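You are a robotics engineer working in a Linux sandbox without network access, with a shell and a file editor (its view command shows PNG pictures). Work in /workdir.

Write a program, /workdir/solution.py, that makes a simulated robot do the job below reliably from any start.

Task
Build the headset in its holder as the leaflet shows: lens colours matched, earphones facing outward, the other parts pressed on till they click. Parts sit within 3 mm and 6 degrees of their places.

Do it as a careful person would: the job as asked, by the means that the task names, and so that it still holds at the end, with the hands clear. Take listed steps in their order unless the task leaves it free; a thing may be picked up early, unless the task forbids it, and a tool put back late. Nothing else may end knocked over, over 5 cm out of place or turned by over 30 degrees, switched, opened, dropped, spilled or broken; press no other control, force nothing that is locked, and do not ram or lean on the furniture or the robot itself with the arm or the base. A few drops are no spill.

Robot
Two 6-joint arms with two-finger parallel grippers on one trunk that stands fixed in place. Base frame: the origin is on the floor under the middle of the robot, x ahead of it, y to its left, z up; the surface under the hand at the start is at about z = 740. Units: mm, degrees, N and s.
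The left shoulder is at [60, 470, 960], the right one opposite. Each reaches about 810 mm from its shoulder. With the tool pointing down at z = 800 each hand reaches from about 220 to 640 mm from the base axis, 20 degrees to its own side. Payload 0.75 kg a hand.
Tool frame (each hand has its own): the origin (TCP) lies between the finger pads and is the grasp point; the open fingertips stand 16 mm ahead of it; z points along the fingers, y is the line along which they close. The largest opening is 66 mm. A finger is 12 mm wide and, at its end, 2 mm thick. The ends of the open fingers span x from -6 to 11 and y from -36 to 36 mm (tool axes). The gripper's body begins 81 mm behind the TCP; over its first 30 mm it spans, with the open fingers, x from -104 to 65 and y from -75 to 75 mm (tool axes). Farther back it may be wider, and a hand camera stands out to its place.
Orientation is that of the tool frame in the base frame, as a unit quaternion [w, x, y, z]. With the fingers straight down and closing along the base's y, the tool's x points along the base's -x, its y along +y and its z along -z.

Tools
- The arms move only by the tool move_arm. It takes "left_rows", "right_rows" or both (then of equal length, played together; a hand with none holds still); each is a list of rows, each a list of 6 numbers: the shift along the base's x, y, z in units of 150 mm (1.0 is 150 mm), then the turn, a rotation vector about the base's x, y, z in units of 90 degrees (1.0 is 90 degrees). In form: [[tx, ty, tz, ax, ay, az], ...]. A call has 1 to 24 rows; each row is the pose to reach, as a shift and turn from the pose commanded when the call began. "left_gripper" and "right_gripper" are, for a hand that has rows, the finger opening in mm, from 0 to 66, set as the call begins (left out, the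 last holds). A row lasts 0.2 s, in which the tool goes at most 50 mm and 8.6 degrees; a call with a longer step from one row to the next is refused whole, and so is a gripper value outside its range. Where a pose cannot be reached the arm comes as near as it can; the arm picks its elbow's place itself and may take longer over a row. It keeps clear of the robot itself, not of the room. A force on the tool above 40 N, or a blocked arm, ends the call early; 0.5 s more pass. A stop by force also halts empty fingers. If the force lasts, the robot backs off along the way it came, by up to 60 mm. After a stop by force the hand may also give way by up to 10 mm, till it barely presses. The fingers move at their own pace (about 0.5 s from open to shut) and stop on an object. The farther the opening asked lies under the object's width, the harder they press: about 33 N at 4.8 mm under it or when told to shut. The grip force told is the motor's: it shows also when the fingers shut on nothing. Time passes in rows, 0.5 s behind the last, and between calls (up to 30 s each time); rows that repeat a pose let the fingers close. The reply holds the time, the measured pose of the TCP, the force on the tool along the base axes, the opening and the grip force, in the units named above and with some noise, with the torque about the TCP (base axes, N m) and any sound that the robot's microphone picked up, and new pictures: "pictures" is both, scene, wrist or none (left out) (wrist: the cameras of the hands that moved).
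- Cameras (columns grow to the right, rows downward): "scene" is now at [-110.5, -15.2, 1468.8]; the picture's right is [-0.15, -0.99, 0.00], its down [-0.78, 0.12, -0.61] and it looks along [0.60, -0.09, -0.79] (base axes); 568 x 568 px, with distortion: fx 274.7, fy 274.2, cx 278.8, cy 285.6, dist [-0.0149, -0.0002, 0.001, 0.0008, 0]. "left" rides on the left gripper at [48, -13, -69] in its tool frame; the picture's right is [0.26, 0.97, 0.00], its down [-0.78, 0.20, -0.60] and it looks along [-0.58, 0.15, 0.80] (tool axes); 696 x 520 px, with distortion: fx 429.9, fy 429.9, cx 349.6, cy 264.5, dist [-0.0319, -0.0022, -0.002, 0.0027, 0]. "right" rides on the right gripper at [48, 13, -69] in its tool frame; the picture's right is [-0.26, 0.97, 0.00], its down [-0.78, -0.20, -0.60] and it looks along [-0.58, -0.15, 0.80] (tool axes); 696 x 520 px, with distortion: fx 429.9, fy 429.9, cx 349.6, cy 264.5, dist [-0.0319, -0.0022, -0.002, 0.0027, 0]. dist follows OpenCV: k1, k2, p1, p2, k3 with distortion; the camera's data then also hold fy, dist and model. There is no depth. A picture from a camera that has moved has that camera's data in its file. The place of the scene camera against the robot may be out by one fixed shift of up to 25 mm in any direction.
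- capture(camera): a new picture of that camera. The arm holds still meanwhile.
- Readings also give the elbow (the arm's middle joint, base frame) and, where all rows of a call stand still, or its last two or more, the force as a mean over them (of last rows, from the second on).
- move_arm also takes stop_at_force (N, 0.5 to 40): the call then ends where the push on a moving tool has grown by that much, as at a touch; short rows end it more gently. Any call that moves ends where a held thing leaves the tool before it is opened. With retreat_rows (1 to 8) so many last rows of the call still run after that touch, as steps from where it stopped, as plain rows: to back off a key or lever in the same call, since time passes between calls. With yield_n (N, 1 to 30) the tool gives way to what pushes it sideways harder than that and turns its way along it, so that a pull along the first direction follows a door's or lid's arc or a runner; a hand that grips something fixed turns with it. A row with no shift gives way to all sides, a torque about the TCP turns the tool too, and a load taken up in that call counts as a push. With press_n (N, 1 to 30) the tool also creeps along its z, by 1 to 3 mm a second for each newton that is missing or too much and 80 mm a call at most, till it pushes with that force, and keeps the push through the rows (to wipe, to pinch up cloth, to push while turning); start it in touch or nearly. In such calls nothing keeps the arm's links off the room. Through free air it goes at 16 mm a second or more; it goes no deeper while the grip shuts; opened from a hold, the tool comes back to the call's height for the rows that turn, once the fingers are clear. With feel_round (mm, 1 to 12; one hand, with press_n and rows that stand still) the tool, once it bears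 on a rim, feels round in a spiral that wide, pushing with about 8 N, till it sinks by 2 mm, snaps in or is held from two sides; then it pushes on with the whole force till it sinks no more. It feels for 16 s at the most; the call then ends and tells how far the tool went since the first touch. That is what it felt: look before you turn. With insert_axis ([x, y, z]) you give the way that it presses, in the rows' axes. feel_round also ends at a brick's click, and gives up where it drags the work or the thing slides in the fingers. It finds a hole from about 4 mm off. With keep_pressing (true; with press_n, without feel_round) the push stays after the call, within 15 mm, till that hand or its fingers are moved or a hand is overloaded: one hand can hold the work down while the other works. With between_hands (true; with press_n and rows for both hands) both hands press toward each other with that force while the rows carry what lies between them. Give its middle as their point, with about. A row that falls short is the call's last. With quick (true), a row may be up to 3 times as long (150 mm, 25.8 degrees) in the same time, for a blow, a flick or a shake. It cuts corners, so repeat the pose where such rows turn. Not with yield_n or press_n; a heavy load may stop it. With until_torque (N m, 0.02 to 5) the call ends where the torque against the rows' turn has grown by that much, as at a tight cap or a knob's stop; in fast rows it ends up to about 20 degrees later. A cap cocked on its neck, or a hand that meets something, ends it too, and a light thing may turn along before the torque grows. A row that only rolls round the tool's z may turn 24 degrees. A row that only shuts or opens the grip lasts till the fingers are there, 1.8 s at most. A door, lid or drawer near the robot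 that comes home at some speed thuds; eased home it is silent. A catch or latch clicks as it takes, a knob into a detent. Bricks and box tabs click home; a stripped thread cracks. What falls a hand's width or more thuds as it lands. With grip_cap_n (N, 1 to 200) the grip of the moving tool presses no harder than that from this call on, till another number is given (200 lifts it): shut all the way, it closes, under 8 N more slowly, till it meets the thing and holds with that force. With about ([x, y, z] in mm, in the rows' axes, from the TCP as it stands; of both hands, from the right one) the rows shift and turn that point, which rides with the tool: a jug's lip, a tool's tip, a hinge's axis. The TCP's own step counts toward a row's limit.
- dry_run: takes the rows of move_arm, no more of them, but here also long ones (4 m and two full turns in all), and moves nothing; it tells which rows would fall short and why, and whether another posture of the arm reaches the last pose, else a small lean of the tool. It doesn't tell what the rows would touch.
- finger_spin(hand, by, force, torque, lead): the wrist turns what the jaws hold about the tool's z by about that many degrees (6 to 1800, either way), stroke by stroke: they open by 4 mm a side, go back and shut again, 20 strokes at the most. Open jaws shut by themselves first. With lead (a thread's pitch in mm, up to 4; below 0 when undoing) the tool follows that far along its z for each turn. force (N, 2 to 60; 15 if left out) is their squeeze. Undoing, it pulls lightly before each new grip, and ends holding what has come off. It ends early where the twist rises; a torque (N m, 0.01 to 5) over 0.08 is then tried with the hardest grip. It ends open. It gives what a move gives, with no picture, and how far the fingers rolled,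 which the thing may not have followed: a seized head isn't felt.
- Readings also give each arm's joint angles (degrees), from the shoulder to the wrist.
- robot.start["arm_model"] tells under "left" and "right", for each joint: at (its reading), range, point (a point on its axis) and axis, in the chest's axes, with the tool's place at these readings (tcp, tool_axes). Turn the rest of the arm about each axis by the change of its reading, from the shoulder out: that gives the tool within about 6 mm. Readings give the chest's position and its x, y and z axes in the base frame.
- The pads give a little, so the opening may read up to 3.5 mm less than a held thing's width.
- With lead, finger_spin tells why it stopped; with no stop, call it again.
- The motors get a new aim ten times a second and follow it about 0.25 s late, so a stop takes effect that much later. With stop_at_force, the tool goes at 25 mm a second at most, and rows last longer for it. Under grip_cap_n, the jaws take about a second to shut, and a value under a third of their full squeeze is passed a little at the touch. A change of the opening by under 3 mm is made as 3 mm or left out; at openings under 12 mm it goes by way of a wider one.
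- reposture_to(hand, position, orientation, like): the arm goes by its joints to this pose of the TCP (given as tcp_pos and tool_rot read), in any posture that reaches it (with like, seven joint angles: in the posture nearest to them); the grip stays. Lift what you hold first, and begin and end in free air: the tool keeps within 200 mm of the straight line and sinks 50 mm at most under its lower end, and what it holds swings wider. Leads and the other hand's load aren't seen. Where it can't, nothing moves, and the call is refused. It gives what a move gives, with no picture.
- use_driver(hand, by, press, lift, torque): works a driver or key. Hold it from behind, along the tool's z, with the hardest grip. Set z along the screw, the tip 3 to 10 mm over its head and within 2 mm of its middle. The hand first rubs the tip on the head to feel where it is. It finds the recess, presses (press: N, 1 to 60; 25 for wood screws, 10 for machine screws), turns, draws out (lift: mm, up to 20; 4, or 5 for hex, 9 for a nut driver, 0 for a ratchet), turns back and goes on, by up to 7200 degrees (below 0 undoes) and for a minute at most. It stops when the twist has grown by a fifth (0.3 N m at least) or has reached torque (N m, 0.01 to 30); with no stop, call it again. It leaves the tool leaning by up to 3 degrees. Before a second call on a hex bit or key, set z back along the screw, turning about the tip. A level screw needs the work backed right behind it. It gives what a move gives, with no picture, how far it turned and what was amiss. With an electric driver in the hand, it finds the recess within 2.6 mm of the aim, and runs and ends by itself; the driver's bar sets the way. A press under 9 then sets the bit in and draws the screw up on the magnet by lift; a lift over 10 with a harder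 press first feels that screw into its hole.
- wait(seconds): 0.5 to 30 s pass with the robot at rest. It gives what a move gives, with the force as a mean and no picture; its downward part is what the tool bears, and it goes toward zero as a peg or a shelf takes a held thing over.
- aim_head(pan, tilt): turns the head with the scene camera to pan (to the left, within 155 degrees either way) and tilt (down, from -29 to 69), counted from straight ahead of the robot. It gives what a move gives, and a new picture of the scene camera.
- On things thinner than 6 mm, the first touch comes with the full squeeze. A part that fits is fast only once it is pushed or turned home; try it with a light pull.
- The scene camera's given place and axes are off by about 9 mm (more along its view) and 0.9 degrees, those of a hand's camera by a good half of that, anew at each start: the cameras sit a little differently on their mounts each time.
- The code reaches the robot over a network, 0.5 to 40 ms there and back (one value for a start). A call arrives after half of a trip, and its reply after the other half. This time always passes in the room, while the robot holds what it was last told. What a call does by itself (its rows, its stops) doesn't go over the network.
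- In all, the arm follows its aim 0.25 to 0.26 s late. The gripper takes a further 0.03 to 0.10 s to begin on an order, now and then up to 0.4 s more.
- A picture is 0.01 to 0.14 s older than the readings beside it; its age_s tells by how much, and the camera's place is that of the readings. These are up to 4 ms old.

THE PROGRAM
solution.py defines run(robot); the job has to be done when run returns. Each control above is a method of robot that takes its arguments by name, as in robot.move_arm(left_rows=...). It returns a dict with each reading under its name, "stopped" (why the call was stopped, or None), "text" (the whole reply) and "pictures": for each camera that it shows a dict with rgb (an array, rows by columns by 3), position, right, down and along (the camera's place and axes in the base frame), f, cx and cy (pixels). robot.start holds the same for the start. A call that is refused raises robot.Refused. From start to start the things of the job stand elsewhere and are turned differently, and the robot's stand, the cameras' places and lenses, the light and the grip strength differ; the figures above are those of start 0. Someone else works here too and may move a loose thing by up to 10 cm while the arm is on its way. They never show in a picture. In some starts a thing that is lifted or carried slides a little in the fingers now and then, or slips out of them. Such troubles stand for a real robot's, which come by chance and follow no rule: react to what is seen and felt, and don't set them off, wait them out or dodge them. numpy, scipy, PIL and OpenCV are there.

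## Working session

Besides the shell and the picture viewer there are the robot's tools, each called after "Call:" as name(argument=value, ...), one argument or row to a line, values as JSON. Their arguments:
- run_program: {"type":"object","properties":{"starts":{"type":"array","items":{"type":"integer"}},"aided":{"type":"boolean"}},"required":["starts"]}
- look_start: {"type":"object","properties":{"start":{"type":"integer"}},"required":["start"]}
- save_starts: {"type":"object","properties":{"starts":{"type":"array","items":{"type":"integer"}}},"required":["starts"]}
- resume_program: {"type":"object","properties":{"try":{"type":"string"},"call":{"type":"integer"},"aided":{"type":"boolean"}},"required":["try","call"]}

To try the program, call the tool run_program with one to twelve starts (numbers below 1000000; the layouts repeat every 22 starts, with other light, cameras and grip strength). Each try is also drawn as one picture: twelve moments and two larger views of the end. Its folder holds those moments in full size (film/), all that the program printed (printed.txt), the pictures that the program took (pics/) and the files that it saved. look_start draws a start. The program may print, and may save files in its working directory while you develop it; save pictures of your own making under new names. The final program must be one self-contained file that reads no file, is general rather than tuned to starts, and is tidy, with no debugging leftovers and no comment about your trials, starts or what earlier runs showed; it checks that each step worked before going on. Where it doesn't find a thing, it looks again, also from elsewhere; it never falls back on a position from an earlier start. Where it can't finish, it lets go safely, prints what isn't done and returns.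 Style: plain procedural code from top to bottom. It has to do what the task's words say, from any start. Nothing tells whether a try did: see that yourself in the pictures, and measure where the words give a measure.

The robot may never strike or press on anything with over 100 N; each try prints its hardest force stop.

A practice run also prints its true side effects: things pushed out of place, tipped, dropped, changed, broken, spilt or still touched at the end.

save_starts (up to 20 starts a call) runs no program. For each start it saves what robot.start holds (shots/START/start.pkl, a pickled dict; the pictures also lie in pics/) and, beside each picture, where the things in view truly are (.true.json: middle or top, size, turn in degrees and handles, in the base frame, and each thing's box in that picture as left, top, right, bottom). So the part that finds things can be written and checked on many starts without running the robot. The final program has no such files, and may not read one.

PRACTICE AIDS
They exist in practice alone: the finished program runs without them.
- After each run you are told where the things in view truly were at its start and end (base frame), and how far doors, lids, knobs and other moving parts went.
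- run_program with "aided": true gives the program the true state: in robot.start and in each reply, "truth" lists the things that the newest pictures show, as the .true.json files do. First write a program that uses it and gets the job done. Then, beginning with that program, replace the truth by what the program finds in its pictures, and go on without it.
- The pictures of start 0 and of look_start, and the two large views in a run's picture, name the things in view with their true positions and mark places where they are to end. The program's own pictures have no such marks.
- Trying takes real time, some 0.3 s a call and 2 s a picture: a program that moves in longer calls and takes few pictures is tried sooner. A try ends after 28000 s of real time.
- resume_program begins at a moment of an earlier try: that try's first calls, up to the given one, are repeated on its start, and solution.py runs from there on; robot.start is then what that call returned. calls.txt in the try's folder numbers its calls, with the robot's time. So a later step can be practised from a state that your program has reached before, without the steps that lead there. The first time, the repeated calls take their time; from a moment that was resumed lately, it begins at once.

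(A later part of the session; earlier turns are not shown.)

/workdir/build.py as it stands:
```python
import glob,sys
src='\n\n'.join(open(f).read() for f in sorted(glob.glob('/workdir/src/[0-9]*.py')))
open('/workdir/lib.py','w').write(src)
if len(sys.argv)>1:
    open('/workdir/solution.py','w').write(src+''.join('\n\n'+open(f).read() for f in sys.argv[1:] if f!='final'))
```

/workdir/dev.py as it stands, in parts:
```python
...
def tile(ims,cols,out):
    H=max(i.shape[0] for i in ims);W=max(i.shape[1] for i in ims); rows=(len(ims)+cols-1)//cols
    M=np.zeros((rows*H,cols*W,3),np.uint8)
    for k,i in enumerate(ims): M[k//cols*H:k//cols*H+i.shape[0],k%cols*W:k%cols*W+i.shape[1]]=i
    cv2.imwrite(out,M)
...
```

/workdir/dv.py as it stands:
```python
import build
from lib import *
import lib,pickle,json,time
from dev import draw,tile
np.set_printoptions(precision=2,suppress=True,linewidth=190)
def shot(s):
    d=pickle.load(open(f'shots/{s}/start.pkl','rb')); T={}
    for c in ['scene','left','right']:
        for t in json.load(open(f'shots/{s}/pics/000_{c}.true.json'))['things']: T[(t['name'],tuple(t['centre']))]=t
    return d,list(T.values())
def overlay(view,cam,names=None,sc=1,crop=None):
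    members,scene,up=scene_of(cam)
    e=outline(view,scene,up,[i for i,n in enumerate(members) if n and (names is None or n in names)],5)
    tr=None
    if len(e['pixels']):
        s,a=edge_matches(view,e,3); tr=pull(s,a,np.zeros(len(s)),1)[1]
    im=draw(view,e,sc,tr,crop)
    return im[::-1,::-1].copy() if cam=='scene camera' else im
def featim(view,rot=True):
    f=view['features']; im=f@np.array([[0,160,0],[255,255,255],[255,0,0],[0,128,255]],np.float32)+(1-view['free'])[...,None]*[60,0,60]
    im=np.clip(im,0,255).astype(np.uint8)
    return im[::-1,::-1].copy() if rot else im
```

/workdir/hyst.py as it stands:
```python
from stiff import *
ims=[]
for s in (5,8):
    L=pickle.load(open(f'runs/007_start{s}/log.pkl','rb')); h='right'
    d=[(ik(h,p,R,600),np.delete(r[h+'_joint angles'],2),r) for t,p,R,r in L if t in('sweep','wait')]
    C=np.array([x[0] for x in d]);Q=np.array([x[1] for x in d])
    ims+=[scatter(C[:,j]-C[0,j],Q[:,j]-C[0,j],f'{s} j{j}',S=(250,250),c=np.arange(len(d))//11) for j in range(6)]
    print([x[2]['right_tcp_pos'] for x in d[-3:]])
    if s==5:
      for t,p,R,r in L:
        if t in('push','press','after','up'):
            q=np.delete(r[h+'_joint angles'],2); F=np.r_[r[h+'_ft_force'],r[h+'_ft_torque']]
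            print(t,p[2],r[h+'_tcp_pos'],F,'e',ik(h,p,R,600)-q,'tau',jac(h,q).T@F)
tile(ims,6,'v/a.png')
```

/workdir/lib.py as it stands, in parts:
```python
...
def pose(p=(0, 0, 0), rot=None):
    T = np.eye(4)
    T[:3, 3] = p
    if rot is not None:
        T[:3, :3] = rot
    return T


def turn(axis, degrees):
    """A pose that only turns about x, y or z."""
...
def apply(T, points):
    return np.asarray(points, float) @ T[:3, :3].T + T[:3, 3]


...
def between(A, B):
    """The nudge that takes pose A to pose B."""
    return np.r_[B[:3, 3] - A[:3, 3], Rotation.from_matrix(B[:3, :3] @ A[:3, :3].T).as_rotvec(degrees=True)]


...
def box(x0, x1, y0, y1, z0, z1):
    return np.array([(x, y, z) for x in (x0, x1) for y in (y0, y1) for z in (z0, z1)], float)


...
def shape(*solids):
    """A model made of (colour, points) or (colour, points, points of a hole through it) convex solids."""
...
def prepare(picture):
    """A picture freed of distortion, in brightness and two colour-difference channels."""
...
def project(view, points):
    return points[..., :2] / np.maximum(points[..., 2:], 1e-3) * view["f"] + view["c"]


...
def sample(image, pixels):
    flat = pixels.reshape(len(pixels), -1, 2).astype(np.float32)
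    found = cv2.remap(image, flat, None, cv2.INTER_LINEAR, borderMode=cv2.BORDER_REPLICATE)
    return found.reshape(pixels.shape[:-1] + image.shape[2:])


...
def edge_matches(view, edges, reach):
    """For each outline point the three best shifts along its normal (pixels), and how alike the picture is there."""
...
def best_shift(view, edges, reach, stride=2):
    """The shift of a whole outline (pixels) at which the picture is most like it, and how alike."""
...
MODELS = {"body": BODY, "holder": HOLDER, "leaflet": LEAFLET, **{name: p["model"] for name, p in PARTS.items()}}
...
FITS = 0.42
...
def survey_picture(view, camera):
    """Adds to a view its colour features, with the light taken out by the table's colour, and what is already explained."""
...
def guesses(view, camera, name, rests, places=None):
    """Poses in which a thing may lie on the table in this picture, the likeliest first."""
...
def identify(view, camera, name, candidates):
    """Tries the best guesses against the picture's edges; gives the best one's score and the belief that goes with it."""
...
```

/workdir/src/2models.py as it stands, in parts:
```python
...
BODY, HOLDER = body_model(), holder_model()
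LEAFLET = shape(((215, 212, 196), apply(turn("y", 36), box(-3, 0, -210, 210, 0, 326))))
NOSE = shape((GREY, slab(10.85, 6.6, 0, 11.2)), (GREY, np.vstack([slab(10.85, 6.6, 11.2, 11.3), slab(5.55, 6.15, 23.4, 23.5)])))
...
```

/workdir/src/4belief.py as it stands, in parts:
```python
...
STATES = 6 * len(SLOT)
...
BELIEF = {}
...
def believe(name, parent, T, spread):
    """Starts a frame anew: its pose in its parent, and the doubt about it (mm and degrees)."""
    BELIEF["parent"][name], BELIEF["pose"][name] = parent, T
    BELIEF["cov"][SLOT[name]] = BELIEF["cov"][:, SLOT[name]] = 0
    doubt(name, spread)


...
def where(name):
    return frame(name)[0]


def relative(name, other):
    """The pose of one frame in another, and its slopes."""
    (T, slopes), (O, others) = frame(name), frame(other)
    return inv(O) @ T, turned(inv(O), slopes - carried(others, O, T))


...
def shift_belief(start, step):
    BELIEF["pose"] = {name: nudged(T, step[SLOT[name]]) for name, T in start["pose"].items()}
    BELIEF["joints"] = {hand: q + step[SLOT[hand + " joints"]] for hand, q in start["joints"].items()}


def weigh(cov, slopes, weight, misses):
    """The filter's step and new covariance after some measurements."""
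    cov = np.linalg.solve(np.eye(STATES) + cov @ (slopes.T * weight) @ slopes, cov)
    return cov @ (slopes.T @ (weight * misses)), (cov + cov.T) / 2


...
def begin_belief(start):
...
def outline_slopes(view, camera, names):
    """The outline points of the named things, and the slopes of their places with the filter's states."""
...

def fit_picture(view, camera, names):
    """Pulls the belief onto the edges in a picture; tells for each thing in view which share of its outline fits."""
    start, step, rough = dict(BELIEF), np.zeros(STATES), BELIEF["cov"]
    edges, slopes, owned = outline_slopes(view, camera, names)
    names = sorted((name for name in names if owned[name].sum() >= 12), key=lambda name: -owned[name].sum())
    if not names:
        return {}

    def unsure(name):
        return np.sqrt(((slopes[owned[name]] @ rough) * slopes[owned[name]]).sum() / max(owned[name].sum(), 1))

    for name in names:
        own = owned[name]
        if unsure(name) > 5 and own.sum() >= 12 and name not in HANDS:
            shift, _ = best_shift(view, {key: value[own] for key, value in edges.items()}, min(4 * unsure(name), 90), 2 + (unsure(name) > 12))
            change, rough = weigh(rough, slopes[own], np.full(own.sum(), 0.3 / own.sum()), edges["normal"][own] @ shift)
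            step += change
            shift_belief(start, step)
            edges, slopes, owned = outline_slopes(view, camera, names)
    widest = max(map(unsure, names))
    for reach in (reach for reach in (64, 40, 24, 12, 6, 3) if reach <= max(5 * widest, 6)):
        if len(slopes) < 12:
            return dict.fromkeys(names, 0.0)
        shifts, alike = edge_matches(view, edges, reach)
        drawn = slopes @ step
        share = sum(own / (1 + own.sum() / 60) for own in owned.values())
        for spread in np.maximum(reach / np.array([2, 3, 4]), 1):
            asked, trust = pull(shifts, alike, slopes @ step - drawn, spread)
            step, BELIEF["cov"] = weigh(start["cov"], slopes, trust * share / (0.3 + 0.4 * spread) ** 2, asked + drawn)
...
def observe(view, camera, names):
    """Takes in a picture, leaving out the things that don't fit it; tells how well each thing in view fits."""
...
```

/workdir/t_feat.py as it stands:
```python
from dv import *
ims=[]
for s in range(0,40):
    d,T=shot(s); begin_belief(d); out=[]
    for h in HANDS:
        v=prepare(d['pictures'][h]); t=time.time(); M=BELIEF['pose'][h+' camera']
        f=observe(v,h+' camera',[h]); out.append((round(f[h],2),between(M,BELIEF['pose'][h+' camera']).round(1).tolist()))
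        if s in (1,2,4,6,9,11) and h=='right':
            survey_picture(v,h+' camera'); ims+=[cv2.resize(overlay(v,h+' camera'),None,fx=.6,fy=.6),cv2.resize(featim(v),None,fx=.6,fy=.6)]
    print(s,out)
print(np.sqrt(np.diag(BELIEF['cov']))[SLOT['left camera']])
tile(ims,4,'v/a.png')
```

```bash
cd /workdir && python3 - <<'E'
s=open('/workdir/src/4belief.py').read()
a=s.index('def fit_picture');b=s.index('    widest = ')
s=s[:a]+'''def unsure(slopes, cov):
    """How many pixels an outline may be off."""
    return np.sqrt(((slopes @ cov) * slopes).sum() / max(len(slopes), 1))


def best_draw(view, edges, slopes, cov):
    """The shifts of an outline's points for the best of many poses drawn from the belief."""
    spread = unsure(slopes, cov)
    shifts, alike = edge_matches(view, edges, int(min(3.5 * spread, 80)))
    values, vectors = np.linalg.eigh(slopes @ cov @ slopes.T)
    draws = np.random.default_rng(0).normal(size=(3000, 6))
    predicted = 1.2 * draws * np.sqrt(np.abs(values[-6:])) @ vectors[:, -6:].T
    score = (alike ** 3 * np.exp(-0.5 * ((shifts - predicted[..., None]) / (1 + spread / 6)) ** 2)).max(2).mean(1)
    return predicted[np.argmax(score - 0.002 * (draws ** 2).sum(1))]


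def fit_picture(view, camera, names):
    """Pulls the belief onto the edges in a picture; tells for each thing in view which share of its outline fits."""
    start, step, rough = dict(BELIEF), np.zeros(STATES), BELIEF["cov"]
    edges, slopes, owned = outline_slopes(view, camera, names)
    names = sorted((name for name in names if owned[name].sum() >= 12), key=lambda name: -owned[name].sum())
    if not names:
        return {}
    for name, sliding in itertools.product(names, (True, False)):
        own = owned[name]
        spread, mine = unsure(slopes[own], rough), {key: value[own] for key, value in edges.items()}
        if spread < 4 or own.sum() < 12 or sliding and name in HANDS:
            continue
        if sliding:
            asked = mine["normal"] @ best_shift(view, mine, min(4 * spread, 90), 2 + (spread > 12))[0]
        else:
            asked = best_draw(view, mine, slopes[own], rough)
        change, rough = weigh(rough, slopes[own], np.full(own.sum(), (0.15 if sliding else 0.4) / own.sum()), asked)
        step += change
        shift_belief(start, step)
        edges, slopes, owned = outline_slopes(view, camera, names)
'''+s[b:]
s=s.replace("widest = max(map(unsure, names))","widest = max(unsure(slopes[own], rough) for own in owned.values())")
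s=s.replace("(reach for reach in (64, 40, 24, 12, 6, 3) if reach <= max(5 * widest, 6))","(20, 12, 6, 3)[int(widest < 3) + int(widest < 1):]")
open('/workdir/src/4belief.py','w').write(s)
E
time python3 t_feat.py | cut -c1-110 | sed 's/\[[^()]*\])/)/g' | tr '\n' ' '
```

```text
0 [(0.68, ), (0.69, )] 1 [(0.73, ), (0.76, )] 2 [(0.77, ), (0.7, )] 3 [(0.59, ), (0.75, )] 4 [(0.77, ), (0.78, )] 5 [(0.73, ), (0.61, )] 6 [(0.72, ), (0.74, )] 7 [(0.71, ), (0.66, )] 8 [(0.73, ), (0.74, )] 9 [(0.71, ), (0.71, )] 10 [(0.71, ), (0.68, )] 11 [(0.72, ), (0.7, )] 12 [(0.69, ), (0.76, )] 13 [(0.76, ), (0.68, )] 14 [(0.71, ), (0.8, )] 15 [(0.71, ), (0.76, )] 16 [(0.72, ), (0.66, )] 17 [(0.64, ), (0.41, )] 18 [(0.7, ), (0.74, )] 19 [(0.67, ), (0.65, )] 20 [(0.71, ), (0.74, )] 21 [(0.74, ), (0.7, )] 22 [(0.73, ), (0.58, )] 23 [(0.72, ), (0.8, )] 24 [(0.76, ), (0.7, )] 25 [(0.37, ), (0.75, )] 26 [(0.75, ), (0.82, )] 27 [(0.76, ), (0.69, )] 28 [(0.76, ), (0.73, )] 29 [(0.75, ), (0.68, )] 30 [(0.75, ), (0.68, )] 31 [(0.66, ), (0.67, )] 32 [(0.64, ), (0.68, )] 33 [(0.77, ), (0.69, )] 34 [(0.74, ), (0.64, )] 35 [(0.64, ), (0.62, )] 36 [(0.71, ), (0.69, )] 37 [(0.75, ), (0.74, )] 38 [(0.66, ), (0.69, )] 39 [(0.7, ), (0.73, )] [0.14 0.18 0.21 0.11 0.13 0.08] 
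real	0m10.515s
user	0m19.948s
sys	0m0.293s
```

```bash
cd /workdir && cat > t_f2.py <<'E'
from dv import *
ims=[]
for s,h in ((17,'right'),(25,'left'),(22,'right'),(3,'left')):
    d,T=shot(s); begin_belief(d)
    v=prepare(d['pictures'][h]); M=BELIEF['pose'][h+' camera']
    f=fit_picture(v,h+' camera',[h]); print(f,between(M,BELIEF['pose'][h+' camera']))
    ims.append(overlay(v,h+' camera'))
tile(ims,2,'v/a.png')
E
python3 t_f2.py
```

```text
{'right': 0.4085915311580409} [-7.66 -1.66  2.31 -0.21  0.11  1.  ]
{'left': 0.36950121836699823} [ 0.47  0.29 -0.25  0.24  0.29 -0.49]
{'right': 0.5804880779881895} [-0.08 -2.55  6.62 -0.54  0.13 -0.2 ]
{'left': 0.5926695280992865} [-4.26  5.13  5.33  0.16  0.03 -0.18]
```

View /workdir/v/a.png

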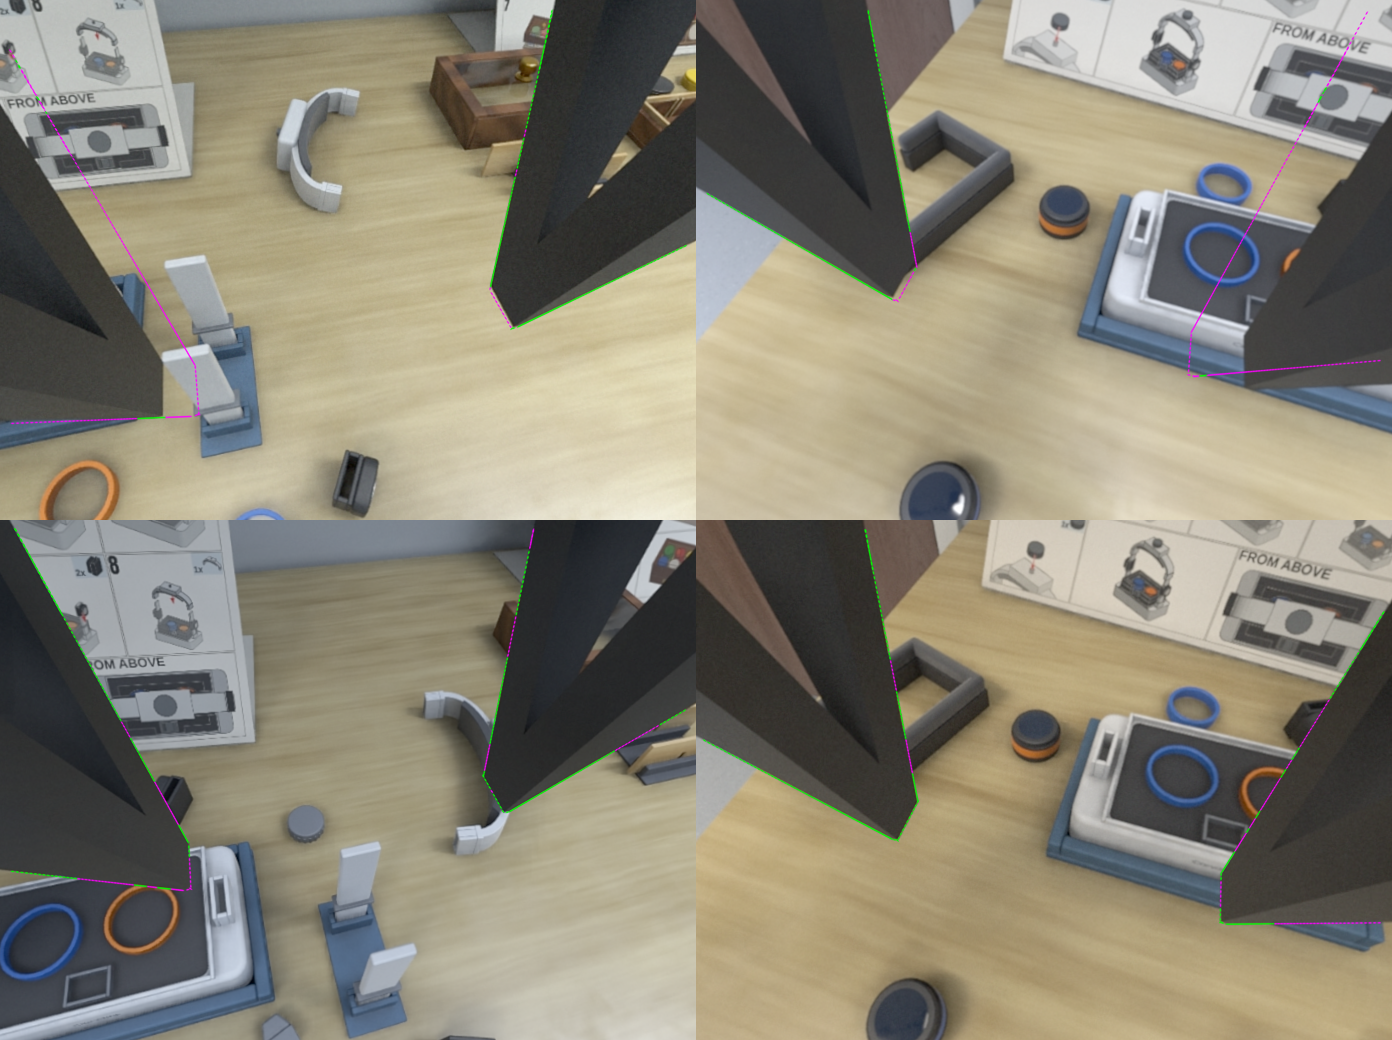

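```bash
cd /workdir && cat > t_find.py <<'E'
from dv import *
import sys
ims=[]
for s in range(0,40):
    d,T=shot(s); begin_belief(d); v=prepare(d['pictures']['scene']); cam='scene camera'
    believe(cam,None,v['told'],[15]*3+[1]*3)
    t=time.time(); survey_picture(v,cam); out=[]
    for name in ('body','leaflet'):
        g=guesses(v,cam,name,[np.eye(4)]); sc,B=identify(v,cam,name,g)
        tr=[x for x in T if x['name'].endswith(name)]
        if B: BELIEF.update(B); P=where(name); out.append((name,round(g[0][0],2),round(float(sc),2),(P[:2,3]-(tr[0]['centre'][:2] if tr else 0)).round().tolist(),round(np.degrees(np.arctan2(P[1,0],P[0,0])))))
        else: out.append((name,None,[round(x[0],2) for x in g[:3]]))
    print(s,out,round(time.time()-t,1))
    if s<6: ims+=[overlay(v,cam)[100:400,80:500],featim(v,False)[100:400,80:500]]
tile(ims,4,'v/a.png')
E
time python3 t_find.py
```

```text
0 [('body', 0.81, 0.68, [16.0, -9.0], 0), ('leaflet', None, [0.82, 0.67, 0.63])] 1.2
1 [('body', 0.81, 0.66, [13.0, 11.0], 2), ('leaflet', None, [0.88, 0.81, 0.76])] 1.5
2 [('body', None, [0.69, 0.69, 0.68]), ('leaflet', None, [0.82, 0.81, 0.58])] 1.6
3 [('body', 0.71, 0.57, [8.0, 1.0], -1), ('leaflet', None, [0.84, 0.78, 0.65])] 1.4
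4 [('body', 0.78, 0.67, [10.0, 16.0], -1), ('leaflet', None, [0.82, 0.76, 0.72])] 1.4
5 [('body', 0.81, 0.68, [40.0, 16.0], 0), ('leaflet', None, [0.83, 0.81, 0.74])] 1.4
6 [('body', 0.78, 0.65, [13.0, 28.0], 1), ('leaflet', None, [0.85, 0.76, 0.76])] 1.7
7 [('body', 0.73, 0.52, [32.0, -8.0], 0), ('leaflet', None, [0.9, 0.87, 0.79])] 1.8
8 [('body', 0.82, 0.67, [1.0, -5.0], 0), ('leaflet', None, [0.87, 0.81, 0.77])] 1.6
9 [('body', 0.8, 0.65, [12.0, -4.0], 0), ('leaflet', None, [0.81, 0.76, 0.65])] 1.4
10 [('body', 0.82, 0.71, [-3.0, 19.0], -1), ('leaflet', None, [0.88, 0.8, 0.68])] 0.9
11 [('body', 0.83, 0.7, [15.0, -7.0], -1), ('leaflet', None, [0.83, 0.8, 0.69])] 1.5
12 [('body', 0.76, 0.63, [-3.0, -6.0], -1), ('leaflet', None, [0.8, 0.79, 0.76])] 1.7
13 [('body', 0.82, 0.7, [13.0, -26.0], 1), ('leaflet', None, [0.85, 0.75, 0.75])] 1.3
14 [('body', 0.69, 0.56, [12.0, 2.0], 1), ('leaflet', None, [0.84, 0.74, 0.65])] 1.6
15 [('body', None, [0.67, 0.67, 0.67]), ('leaflet', None, [0.82, 0.73, 0.64])] 1.7
16 [('body', 0.76, 0.64, [-3.0, 8.0], -1), ('leaflet', None, [0.83, 0.78, 0.64])] 1.1
17 [('body', 0.68, 0.53, [38.0, -1.0], 0), ('leaflet', None, [0.84, 0.77, 0.56])] 1.5
18 [('body', 0.8, 0.67, [27.0, 8.0], 0), ('leaflet', None, [0.8, 0.74, 0.64])] 1.1
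19 [('body', 0.78, 0.63, [12.0, 16.0], -1), ('leaflet', None, [0.91, 0.84, 0.76])] 1.6
20 [('body', 0.82, 0.68, [23.0, 2.0], 0), ('leaflet', None, [0.8, 0.73, 0.72])] 1.4
21 [('body', 0.79, 0.66, [13.0, 14.0], 1), ('leaflet', None, [0.84, 0.73, 0.7])] 1.3
22 [('body', 0.83, 0.69, [14.0, -10.0], 0), ('leaflet', None, [0.84, 0.68, 0.66])] 1.2
23 [('body', 0.81, 0.67, [15.0, -2.0], 0), ('leaflet', None, [0.77, 0.73, 0.69])] 1.1
24 [('body', None, [0.71, 0.7, 0.7]), ('leaflet', None, [0.87, 0.86, 0.83])] 1.7
25 [('body', 0.75, 0.62, [3.0, 6.0], 1), ('leaflet', None, [0.82, 0.77, 0.77])] 1.4
26 [('body', 0.8, 0.65, [625.0, 41.0], 1), ('leaflet', None, [0.85, 0.76, 0.73])] 1.6
27 [('body', 0.82, 0.65, [39.0, 9.0], 1), ('leaflet', None, [0.85, 0.78, 0.75])] 1.3
28 [('body', 0.71, 0.58, [9.0, -16.0], -1), ('leaflet', None, [0.81, 0.77, 0.75])] 1.7
29 [('body', 0.83, 0.68, [21.0, -19.0], 0), ('leaflet', None, [0.82, 0.81, 0.67])] 1.6
30 [('body', 0.81, 0.67, [14.0, -9.0], 0), ('leaflet', None, [0.84, 0.8, 0.63])] 1.1
31 [('body', 0.82, 0.68, [19.0, 11.0], 0), ('leaflet', None, [0.84, 0.74, 0.68])] 1.2
32 [('body', 0.83, 0.7, [23.0, -8.0], 0), ('leaflet', None, [0.88, 0.85, 0.76])] 1.3
33 [('body', 0.78, 0.64, [46.0, 14.0], -1), ('leaflet', None, [0.85, 0.79, 0.73])] 1.5
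34 [('body', 0.83, 0.67, [28.0, -19.0], -1), ('leaflet', None, [0.82, 0.75, 0.72])] 1.4
35 [('body', 0.76, 0.62, [16.0, -2.0], -1), ('leaflet', None, [0.88, 0.85, 0.84])] 1.8
36 [('body', None, [0.69, 0.69, 0.68]), ('leaflet', None, [0.86, 0.72, 0.7])] 1.7
37 [('body', 0.6, 0.46, [22.0, 1.0], 0), ('leaflet', None, [0.84, 0.8, 0.78])] 1.4
38 [('body', 0.79, 0.66, [40.0, -0.0], 2), ('leaflet', None, [0.82, 0.73, 0.69])] 1.5
39 [('body', 0.76, 0.62, [11.0, 1.0], -1), ('leaflet', None, [0.86, 0.77, 0.61])] 1.6
real	0m59.113s
user	1m22.961s
sys	0m0.155s
```

View /workdir/v/a.png

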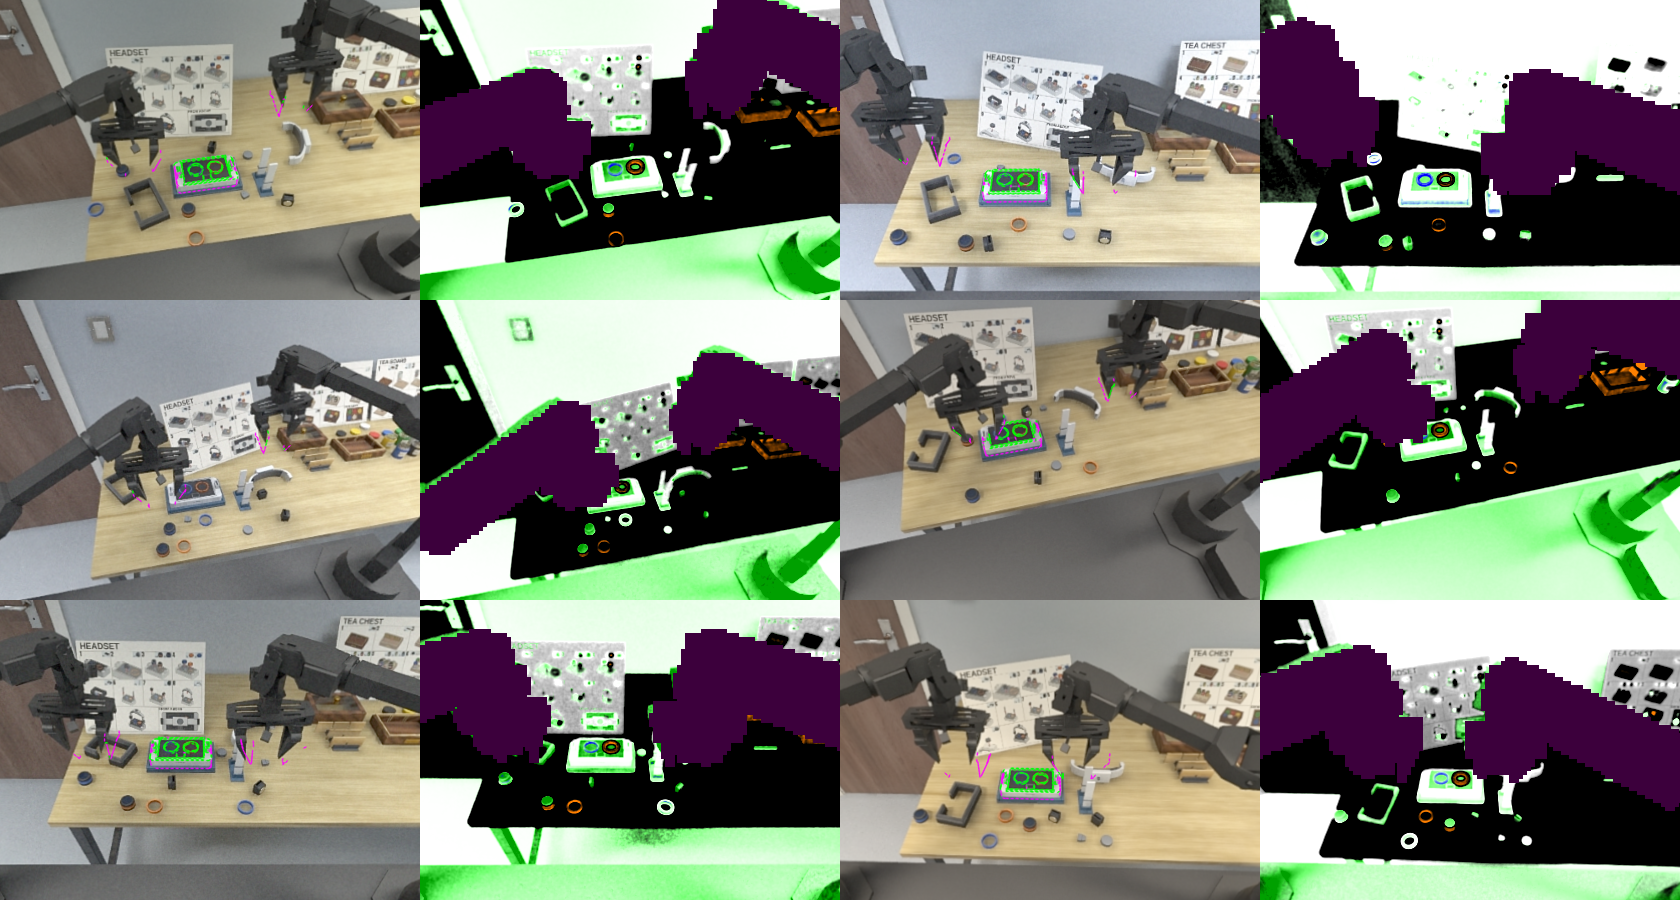

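```bash
cd /workdir && cat > t_leaf.py <<'E'
from dv import *
from ba import bundle
ims=[];views=[];poses={};pri={}
def leaf(P): return [((215,212,196),apply(turn('y',P['a']),box(0,4,-P['w'],P['w'],2,P['h'])))]
P=dict(a=27,w=210,h=297)
for s in (0,2,22,29,38):
    d,T=shot(s); begin_belief(d); v=prepare(d['pictures']['scene']); cam='scene camera'
    believe(cam,None,v['told'],[15]*3+[1]*3)
    b=[x for x in T if x['name'].endswith('body')][0]; l=[x for x in T if x['name']=='leaflet'][0]
    believe('body',None,pose([*b['centre'][:2],740]),[.3]*6); believe('holder',None,pose([*b['centre'][:2],740]),[.3]*6)
    print(observe(v,cam,['body','holder']))
    MODELS['leaflet']=shape(*leaf(P))
    believe('leaflet',None,pose([*l['centre'][:2],740])@turn('z',l['yaw']+90)@pose([-96,0,0]),[.3]*6)
    ims.append(overlay(v,cam,sc=2)[200:700,200:800])
tile(ims,3,'v/a.png')
E
python3 t_leaf.py
```

```text
{'body': 0.7947092112817862, 'holder': 0.6625684616418688}
{'body': 0.7868659644766761, 'holder': 0.7632700699752423}
{'body': 0.8025140707199024, 'holder': 0.6464640375235997}
{'body': 0.7927869920331054, 'holder': 0.6146742407809205}
{'body': 0.7816180782805231, 'holder': 0.6632961250673226}
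```

View /workdir/v/a.png

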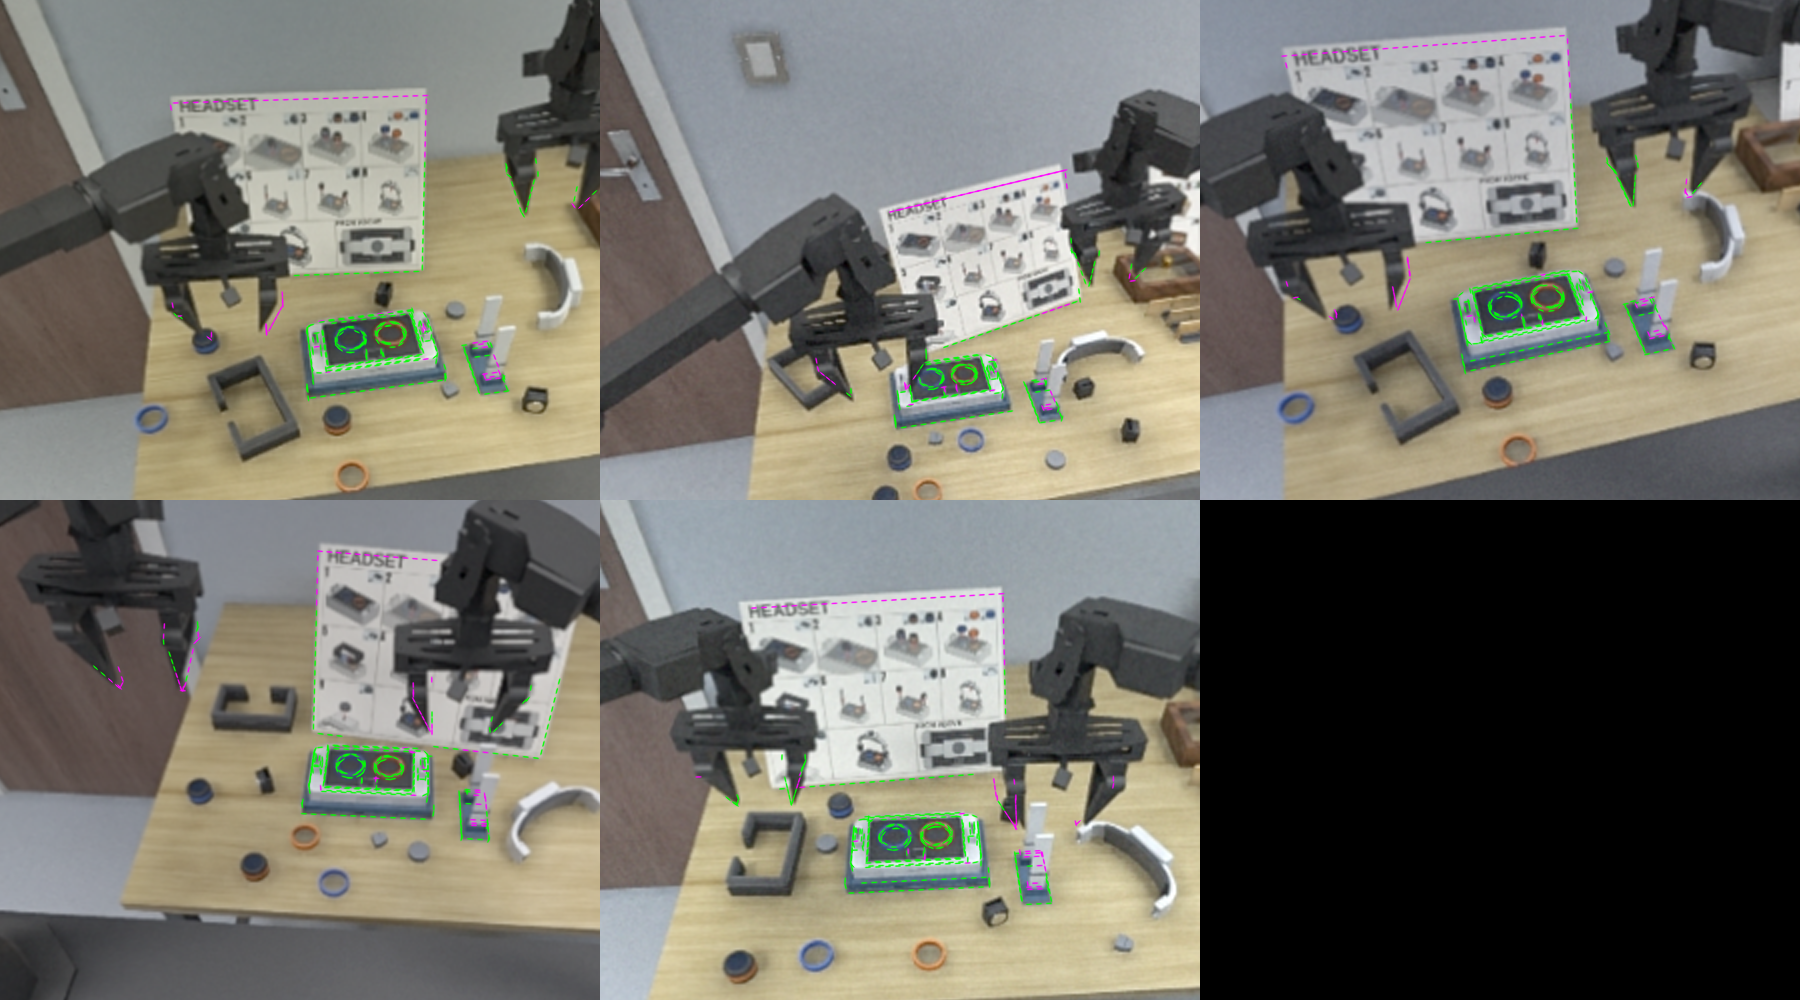

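```bash
cd /workdir && sed -i 's/turn("y", 36), box(-3, 0, -210, 210, 0, 326)/turn("y", 30), box(0, 4, -210, 210, 2, 306)/' src/2models.py && cat >> src/5find.py <<'E'


def find_leaflet(view, camera):
    """The leaflet leans somewhere behind the body; it is found by its edges, to keep clear of it."""
    before, best = copy.deepcopy(BELIEF), (FITS, None)
    for yaw, aside in itertools.product((-18, -6, 6, 18), (-90, 90)):
        believe("leaflet", "body", pose([190, aside, 0]) @ turn("z", yaw), [60, 60, 0.3, 0.2, 0.2, 5])
        best = max(best, (fit_picture(view, camera, ["leaflet"]).get("leaflet", 0), dict(BELIEF)), key=lambda entry: entry[0])
        BELIEF.update(copy.deepcopy(before))
    if best[1]:
        believe("leaflet", "body", best[1]["pose"]["leaflet"], [3, 3, 0.3, 0.2, 0.2, 1])
    return best[1] is not None
E
cat > t_find.py <<'E'
from dv import *
import sys
ims=[]
for s in range(0,24):
    d,T=shot(s); begin_belief(d); v=prepare(d['pictures']['scene']); cam='scene camera'
    believe(cam,None,v['told'],[15]*3+[1]*3)
    t=time.time(); survey_picture(v,cam); out=[]
    sc,B=identify(v,cam,'body',guesses(v,cam,'body',[np.eye(4)]))
    if not B: continue
    BELIEF.update(B)
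    if find_leaflet(v,cam):
        P=BELIEF['pose']['leaflet']; print(s,P[:2,3],round(np.degrees(np.arctan2(P[1,0],P[0,0]))),observe(v,cam,['leaflet']),round(time.time()-t,1))
    else: print(s,'none')
    ims+=[overlay(v,cam,['leaflet','body'])[100:340,130:430]]
tile(ims,6,'v/a.png')
E
export OMP_NUM_THREADS=1 OPENBLAS_NUM_THREADS=1; time python3 t_find.py
```

```text
0 none
1 none
3 none
4 none
5 none
6 none
7 [  95.02 -103.65] 1 {'leaflet': 0.4473200173650849} 1.9
8 [191.75  89.08] -11 {'leaflet': 0.4494622288835772} 1.7
9 none
10 none
11 none
12 none
13 none
14 none
16 none
17 none
18 none
19 [163.96 116.22] -1 {'leaflet': 0.44333168143707224} 1.9
20 none
21 none
22 none
23 none
real	0m37.329s
user	0m37.329s
sys	0m0.112s
```

View /workdir/v/a.png

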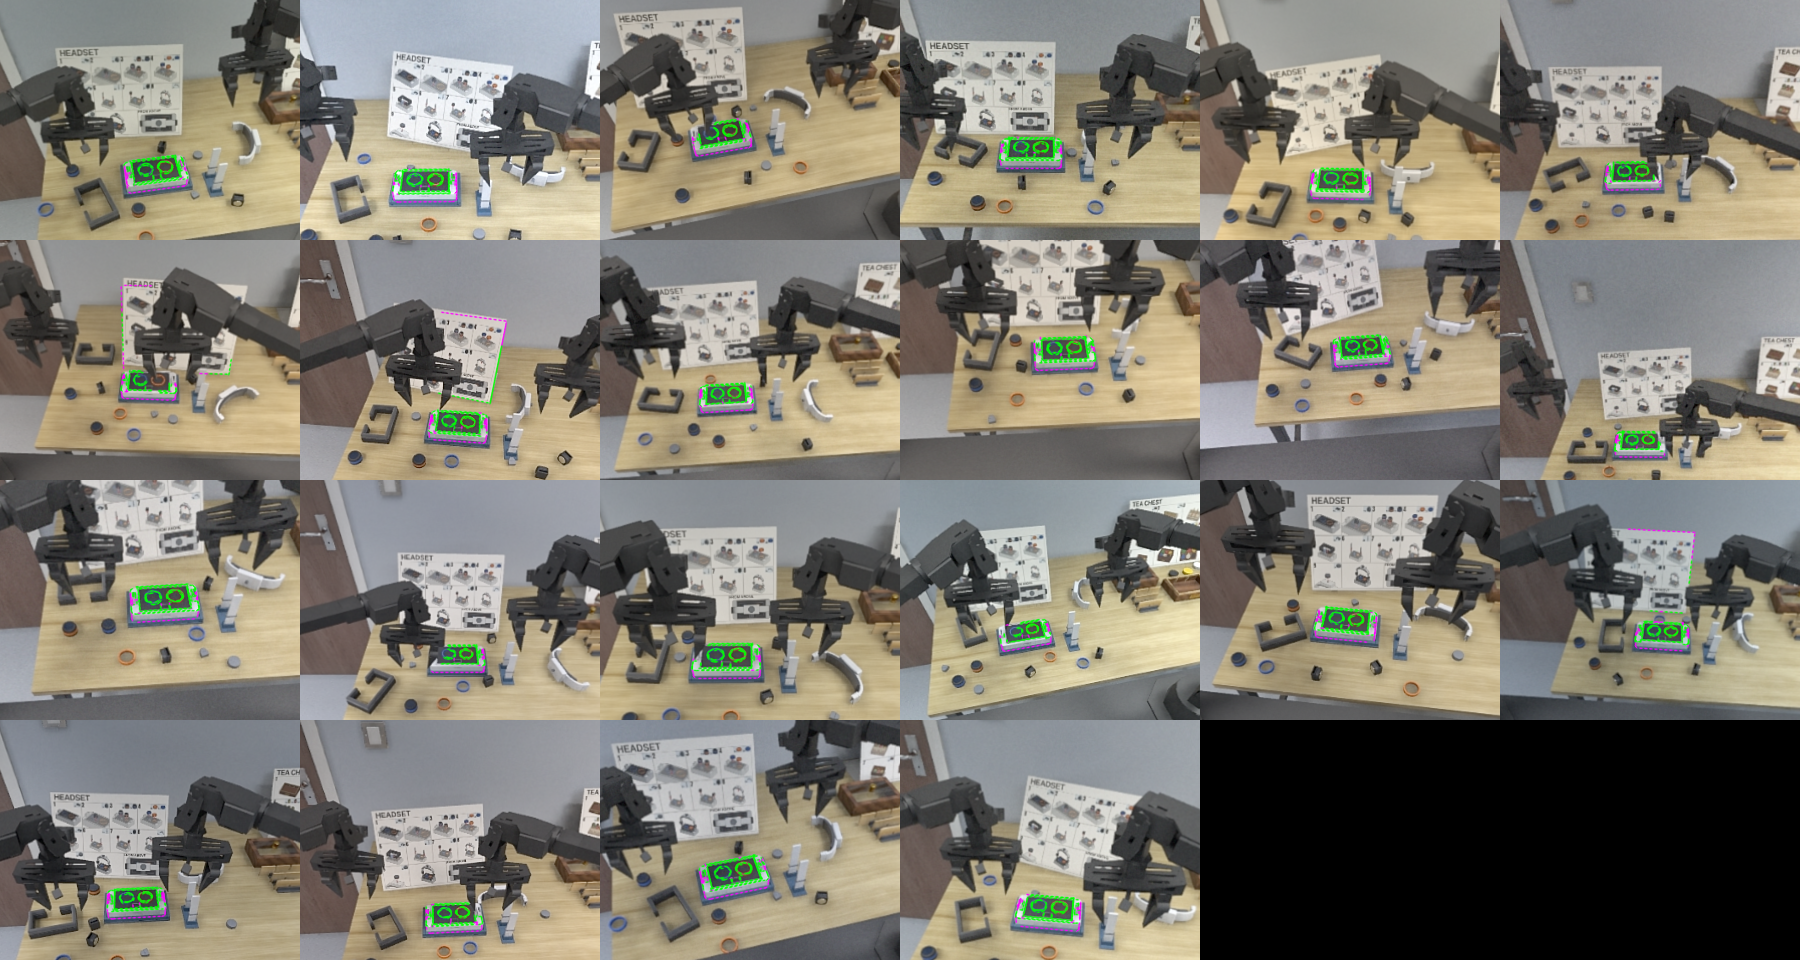

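```bash
cd /workdir && python3 - <<'E'
s=open('/workdir/src/5find.py').read()
s=s[:s.index('def find_leaflet')]+'''def find_leaflet(view, camera):
    """The leaflet leans somewhere behind the body: a light sheet with bare table before and beside its foot."""
    along, up = np.linspace(-200, 200, 15), np.array([8, 25, 45, 70])
    inside = [(0, y, 8) for y in along] + [(0, y, z) for y in (-203, 203) for z in up]
    outside = [(0, y, -10) for y in along] + [(0, y, z) for y in (-220, 220) for z in up]
    marks = apply(LEAFLET_LEAN, inside + outside)
    light = np.where(view["free"] > 0, view["features"][..., 1], 0.5).astype(np.float32)
    feet = np.stack(np.meshgrid(np.arange(70, 380, 5), np.arange(-260, 260, 8), [0]), -1).reshape(-1, 1, 3)
    best = (0.0, None)
    for yaw in range(-30, 31, 2):
        seen = sample(light, project(view, apply(relative("body", camera)[0], feet + apply(turn("z", yaw), marks))))
        score = seen[:, :len(inside)].mean(1) - seen[:, len(inside):].mean(1)
        best = max(best, (score.max(), pose(feet[score.argmax(), 0]) @ turn("z", yaw)), key=lambda entry: entry[0])
    if best[0] > 0.25:
        believe("leaflet", "body", best[1], [0] * 6)
'''
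open('/workdir/src/5find.py','w').write(s)
s=open('/workdir/src/2models.py').read()
s=s.replace('LEAFLET = shape(((215, 212, 196), apply(turn("y", 30),','LEAFLET_LEAN = turn("y", 30)\nLEAFLET = shape(((215, 212, 196), apply(LEAFLET_LEAN,')
open('/workdir/src/2models.py','w').write(s)
E
sed -i "s/if find_leaflet(v,cam):/find_leaflet(v,cam)\n    if 'leaflet' in known():/; s/,observe(v,cam,\['leaflet'\])//" t_find.py
export OMP_NUM_THREADS=1 OPENBLAS_NUM_THREADS=1; time python3 t_find.py
```

```text
0 [235.  76.] -8 1.3
1 [230. -36.] -18 1.5
3 [ 185. -236.] -12 1.4
4 [135. 140.] 0 1.4
5 [  75. -116.] -2 1.3
6 [210. 188.] -2 1.7
7 [ 125. -100.] -4 1.7
8 [185.  84.] -2 1.6
9 [235. 116.] 4 1.5
10 [175. -92.] 0 0.9
11 [215.  68.] 22 1.6
12 [220. -36.] 8 1.7
13 [  80. -180.] -2 1.4
14 [220.  36.] -10 1.6
16 [ 185. -220.] -6 1.2
17 [225. -84.] -8 1.6
18 [205.  60.] 8 1.2
19 [ 75. 108.] 4 1.7
20 [170.  20.] -8 1.3
21 [200. 188.] 6 1.3
22 [230.  76.] -6 1.3
23 none
real	0m35.678s
user	0m35.846s
sys	0m0.264s
```

View /workdir/v/a.png

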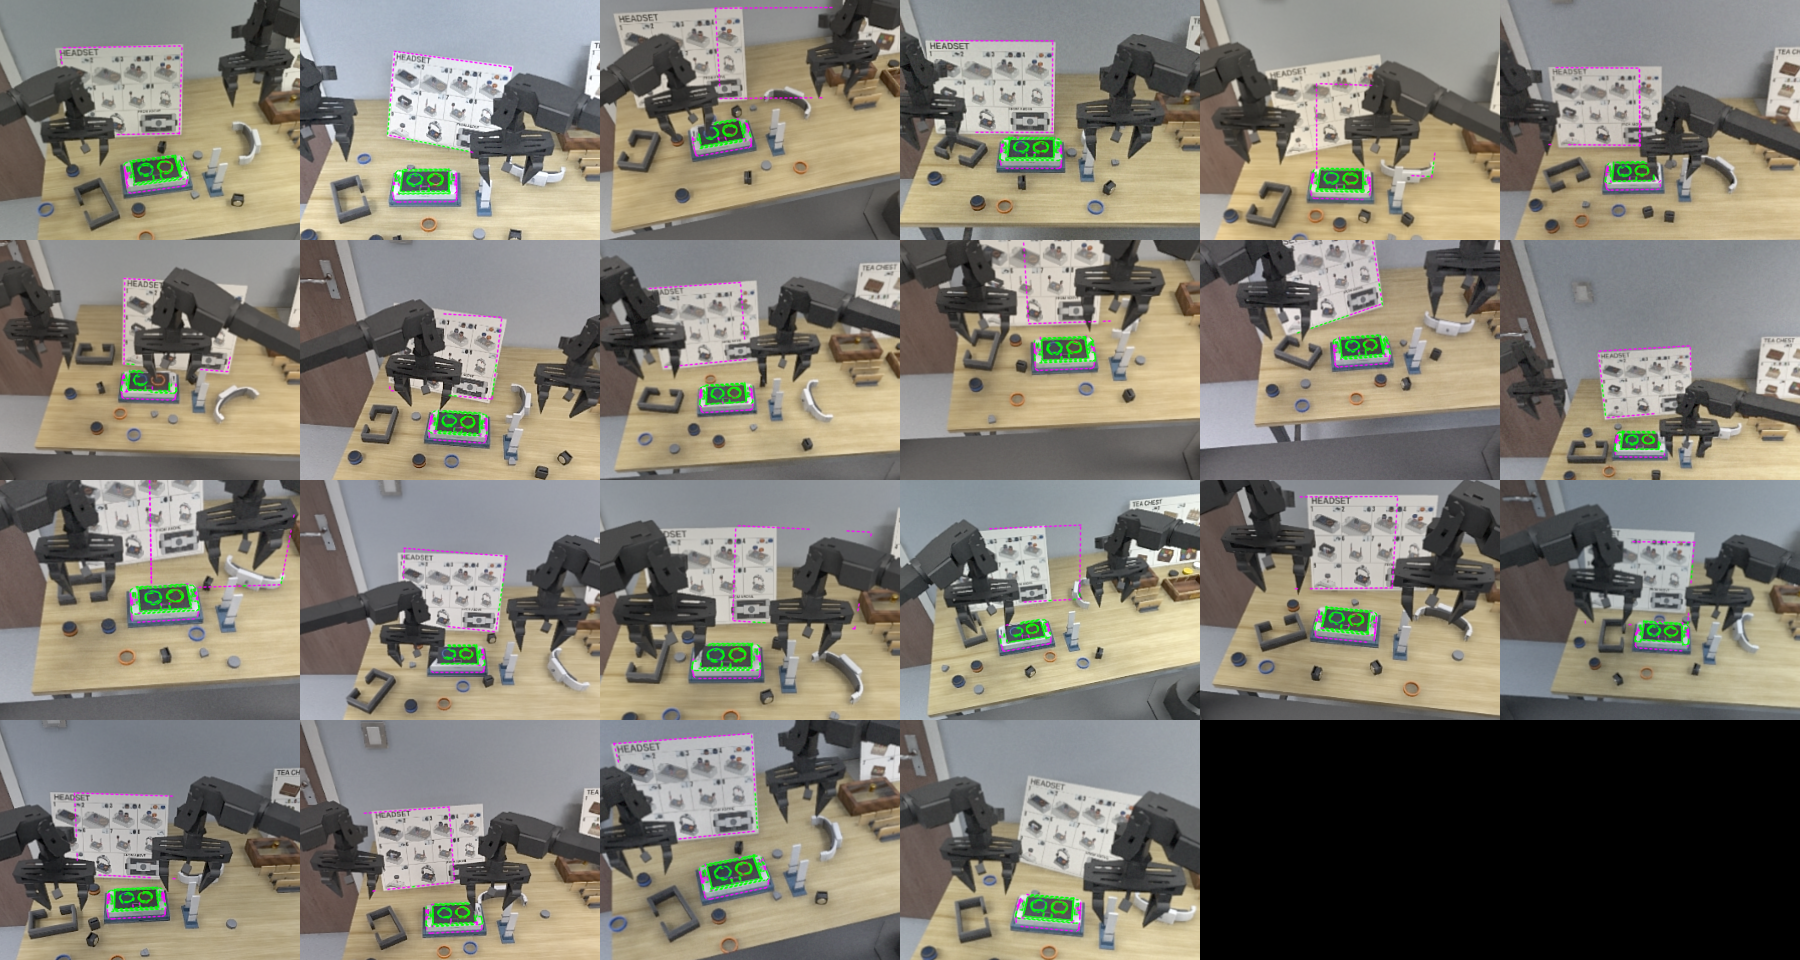

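```bash
cd /workdir && python3 hyst.py >/dev/null; cat plot.py
```

```text
import cv2,numpy as np
def scatter(x,y,title='',S=(340,260),c=None,line=False):
    im=np.full((S[1],S[0],3),255,np.uint8); x=np.array(x,float); y=np.array(y,float)
    x0,x1,y0,y1=x.min(),x.max(),y.min(),y.max(); x1+=1e-9;y1+=1e-9
    f=lambda a,b:(int(45+(a-x0)/(x1-x0)*(S[0]-55)),int(S[1]-22-(b-y0)/(y1-y0)*(S[1]-45)))
    if x0<0<x1: cv2.line(im,f(0,y0),f(0,y1),(200,200,200))
    if y0<0<y1: cv2.line(im,f(x0,0),f(x1,0),(200,200,200))
    cols=[(200,0,0),(0,0,220),(0,150,0),(0,140,220),(160,0,160),(0,0,0)]
    for i,(a,b) in enumerate(zip(x,y)): cv2.circle(im,f(a,b),2,cols[0 if c is None else int(c[i])%6],-1)
    for t,p in ((title,(60,13)),(f'{y1:.2f}',(0,25)),(f'{y0:.2f}',(0,S[1]-22)),(f'{x0:.2f}',(40,S[1]-5)),(f'{x1:.2f}',(S[0]-50,S[1]-5))): cv2.putText(im,t,p,0,.42,(0,0,0),1,cv2.LINE_AA)
    cv2.rectangle(im,(0,0),(S[0]-1,S[1]-1),(150,150,150)); return im
```

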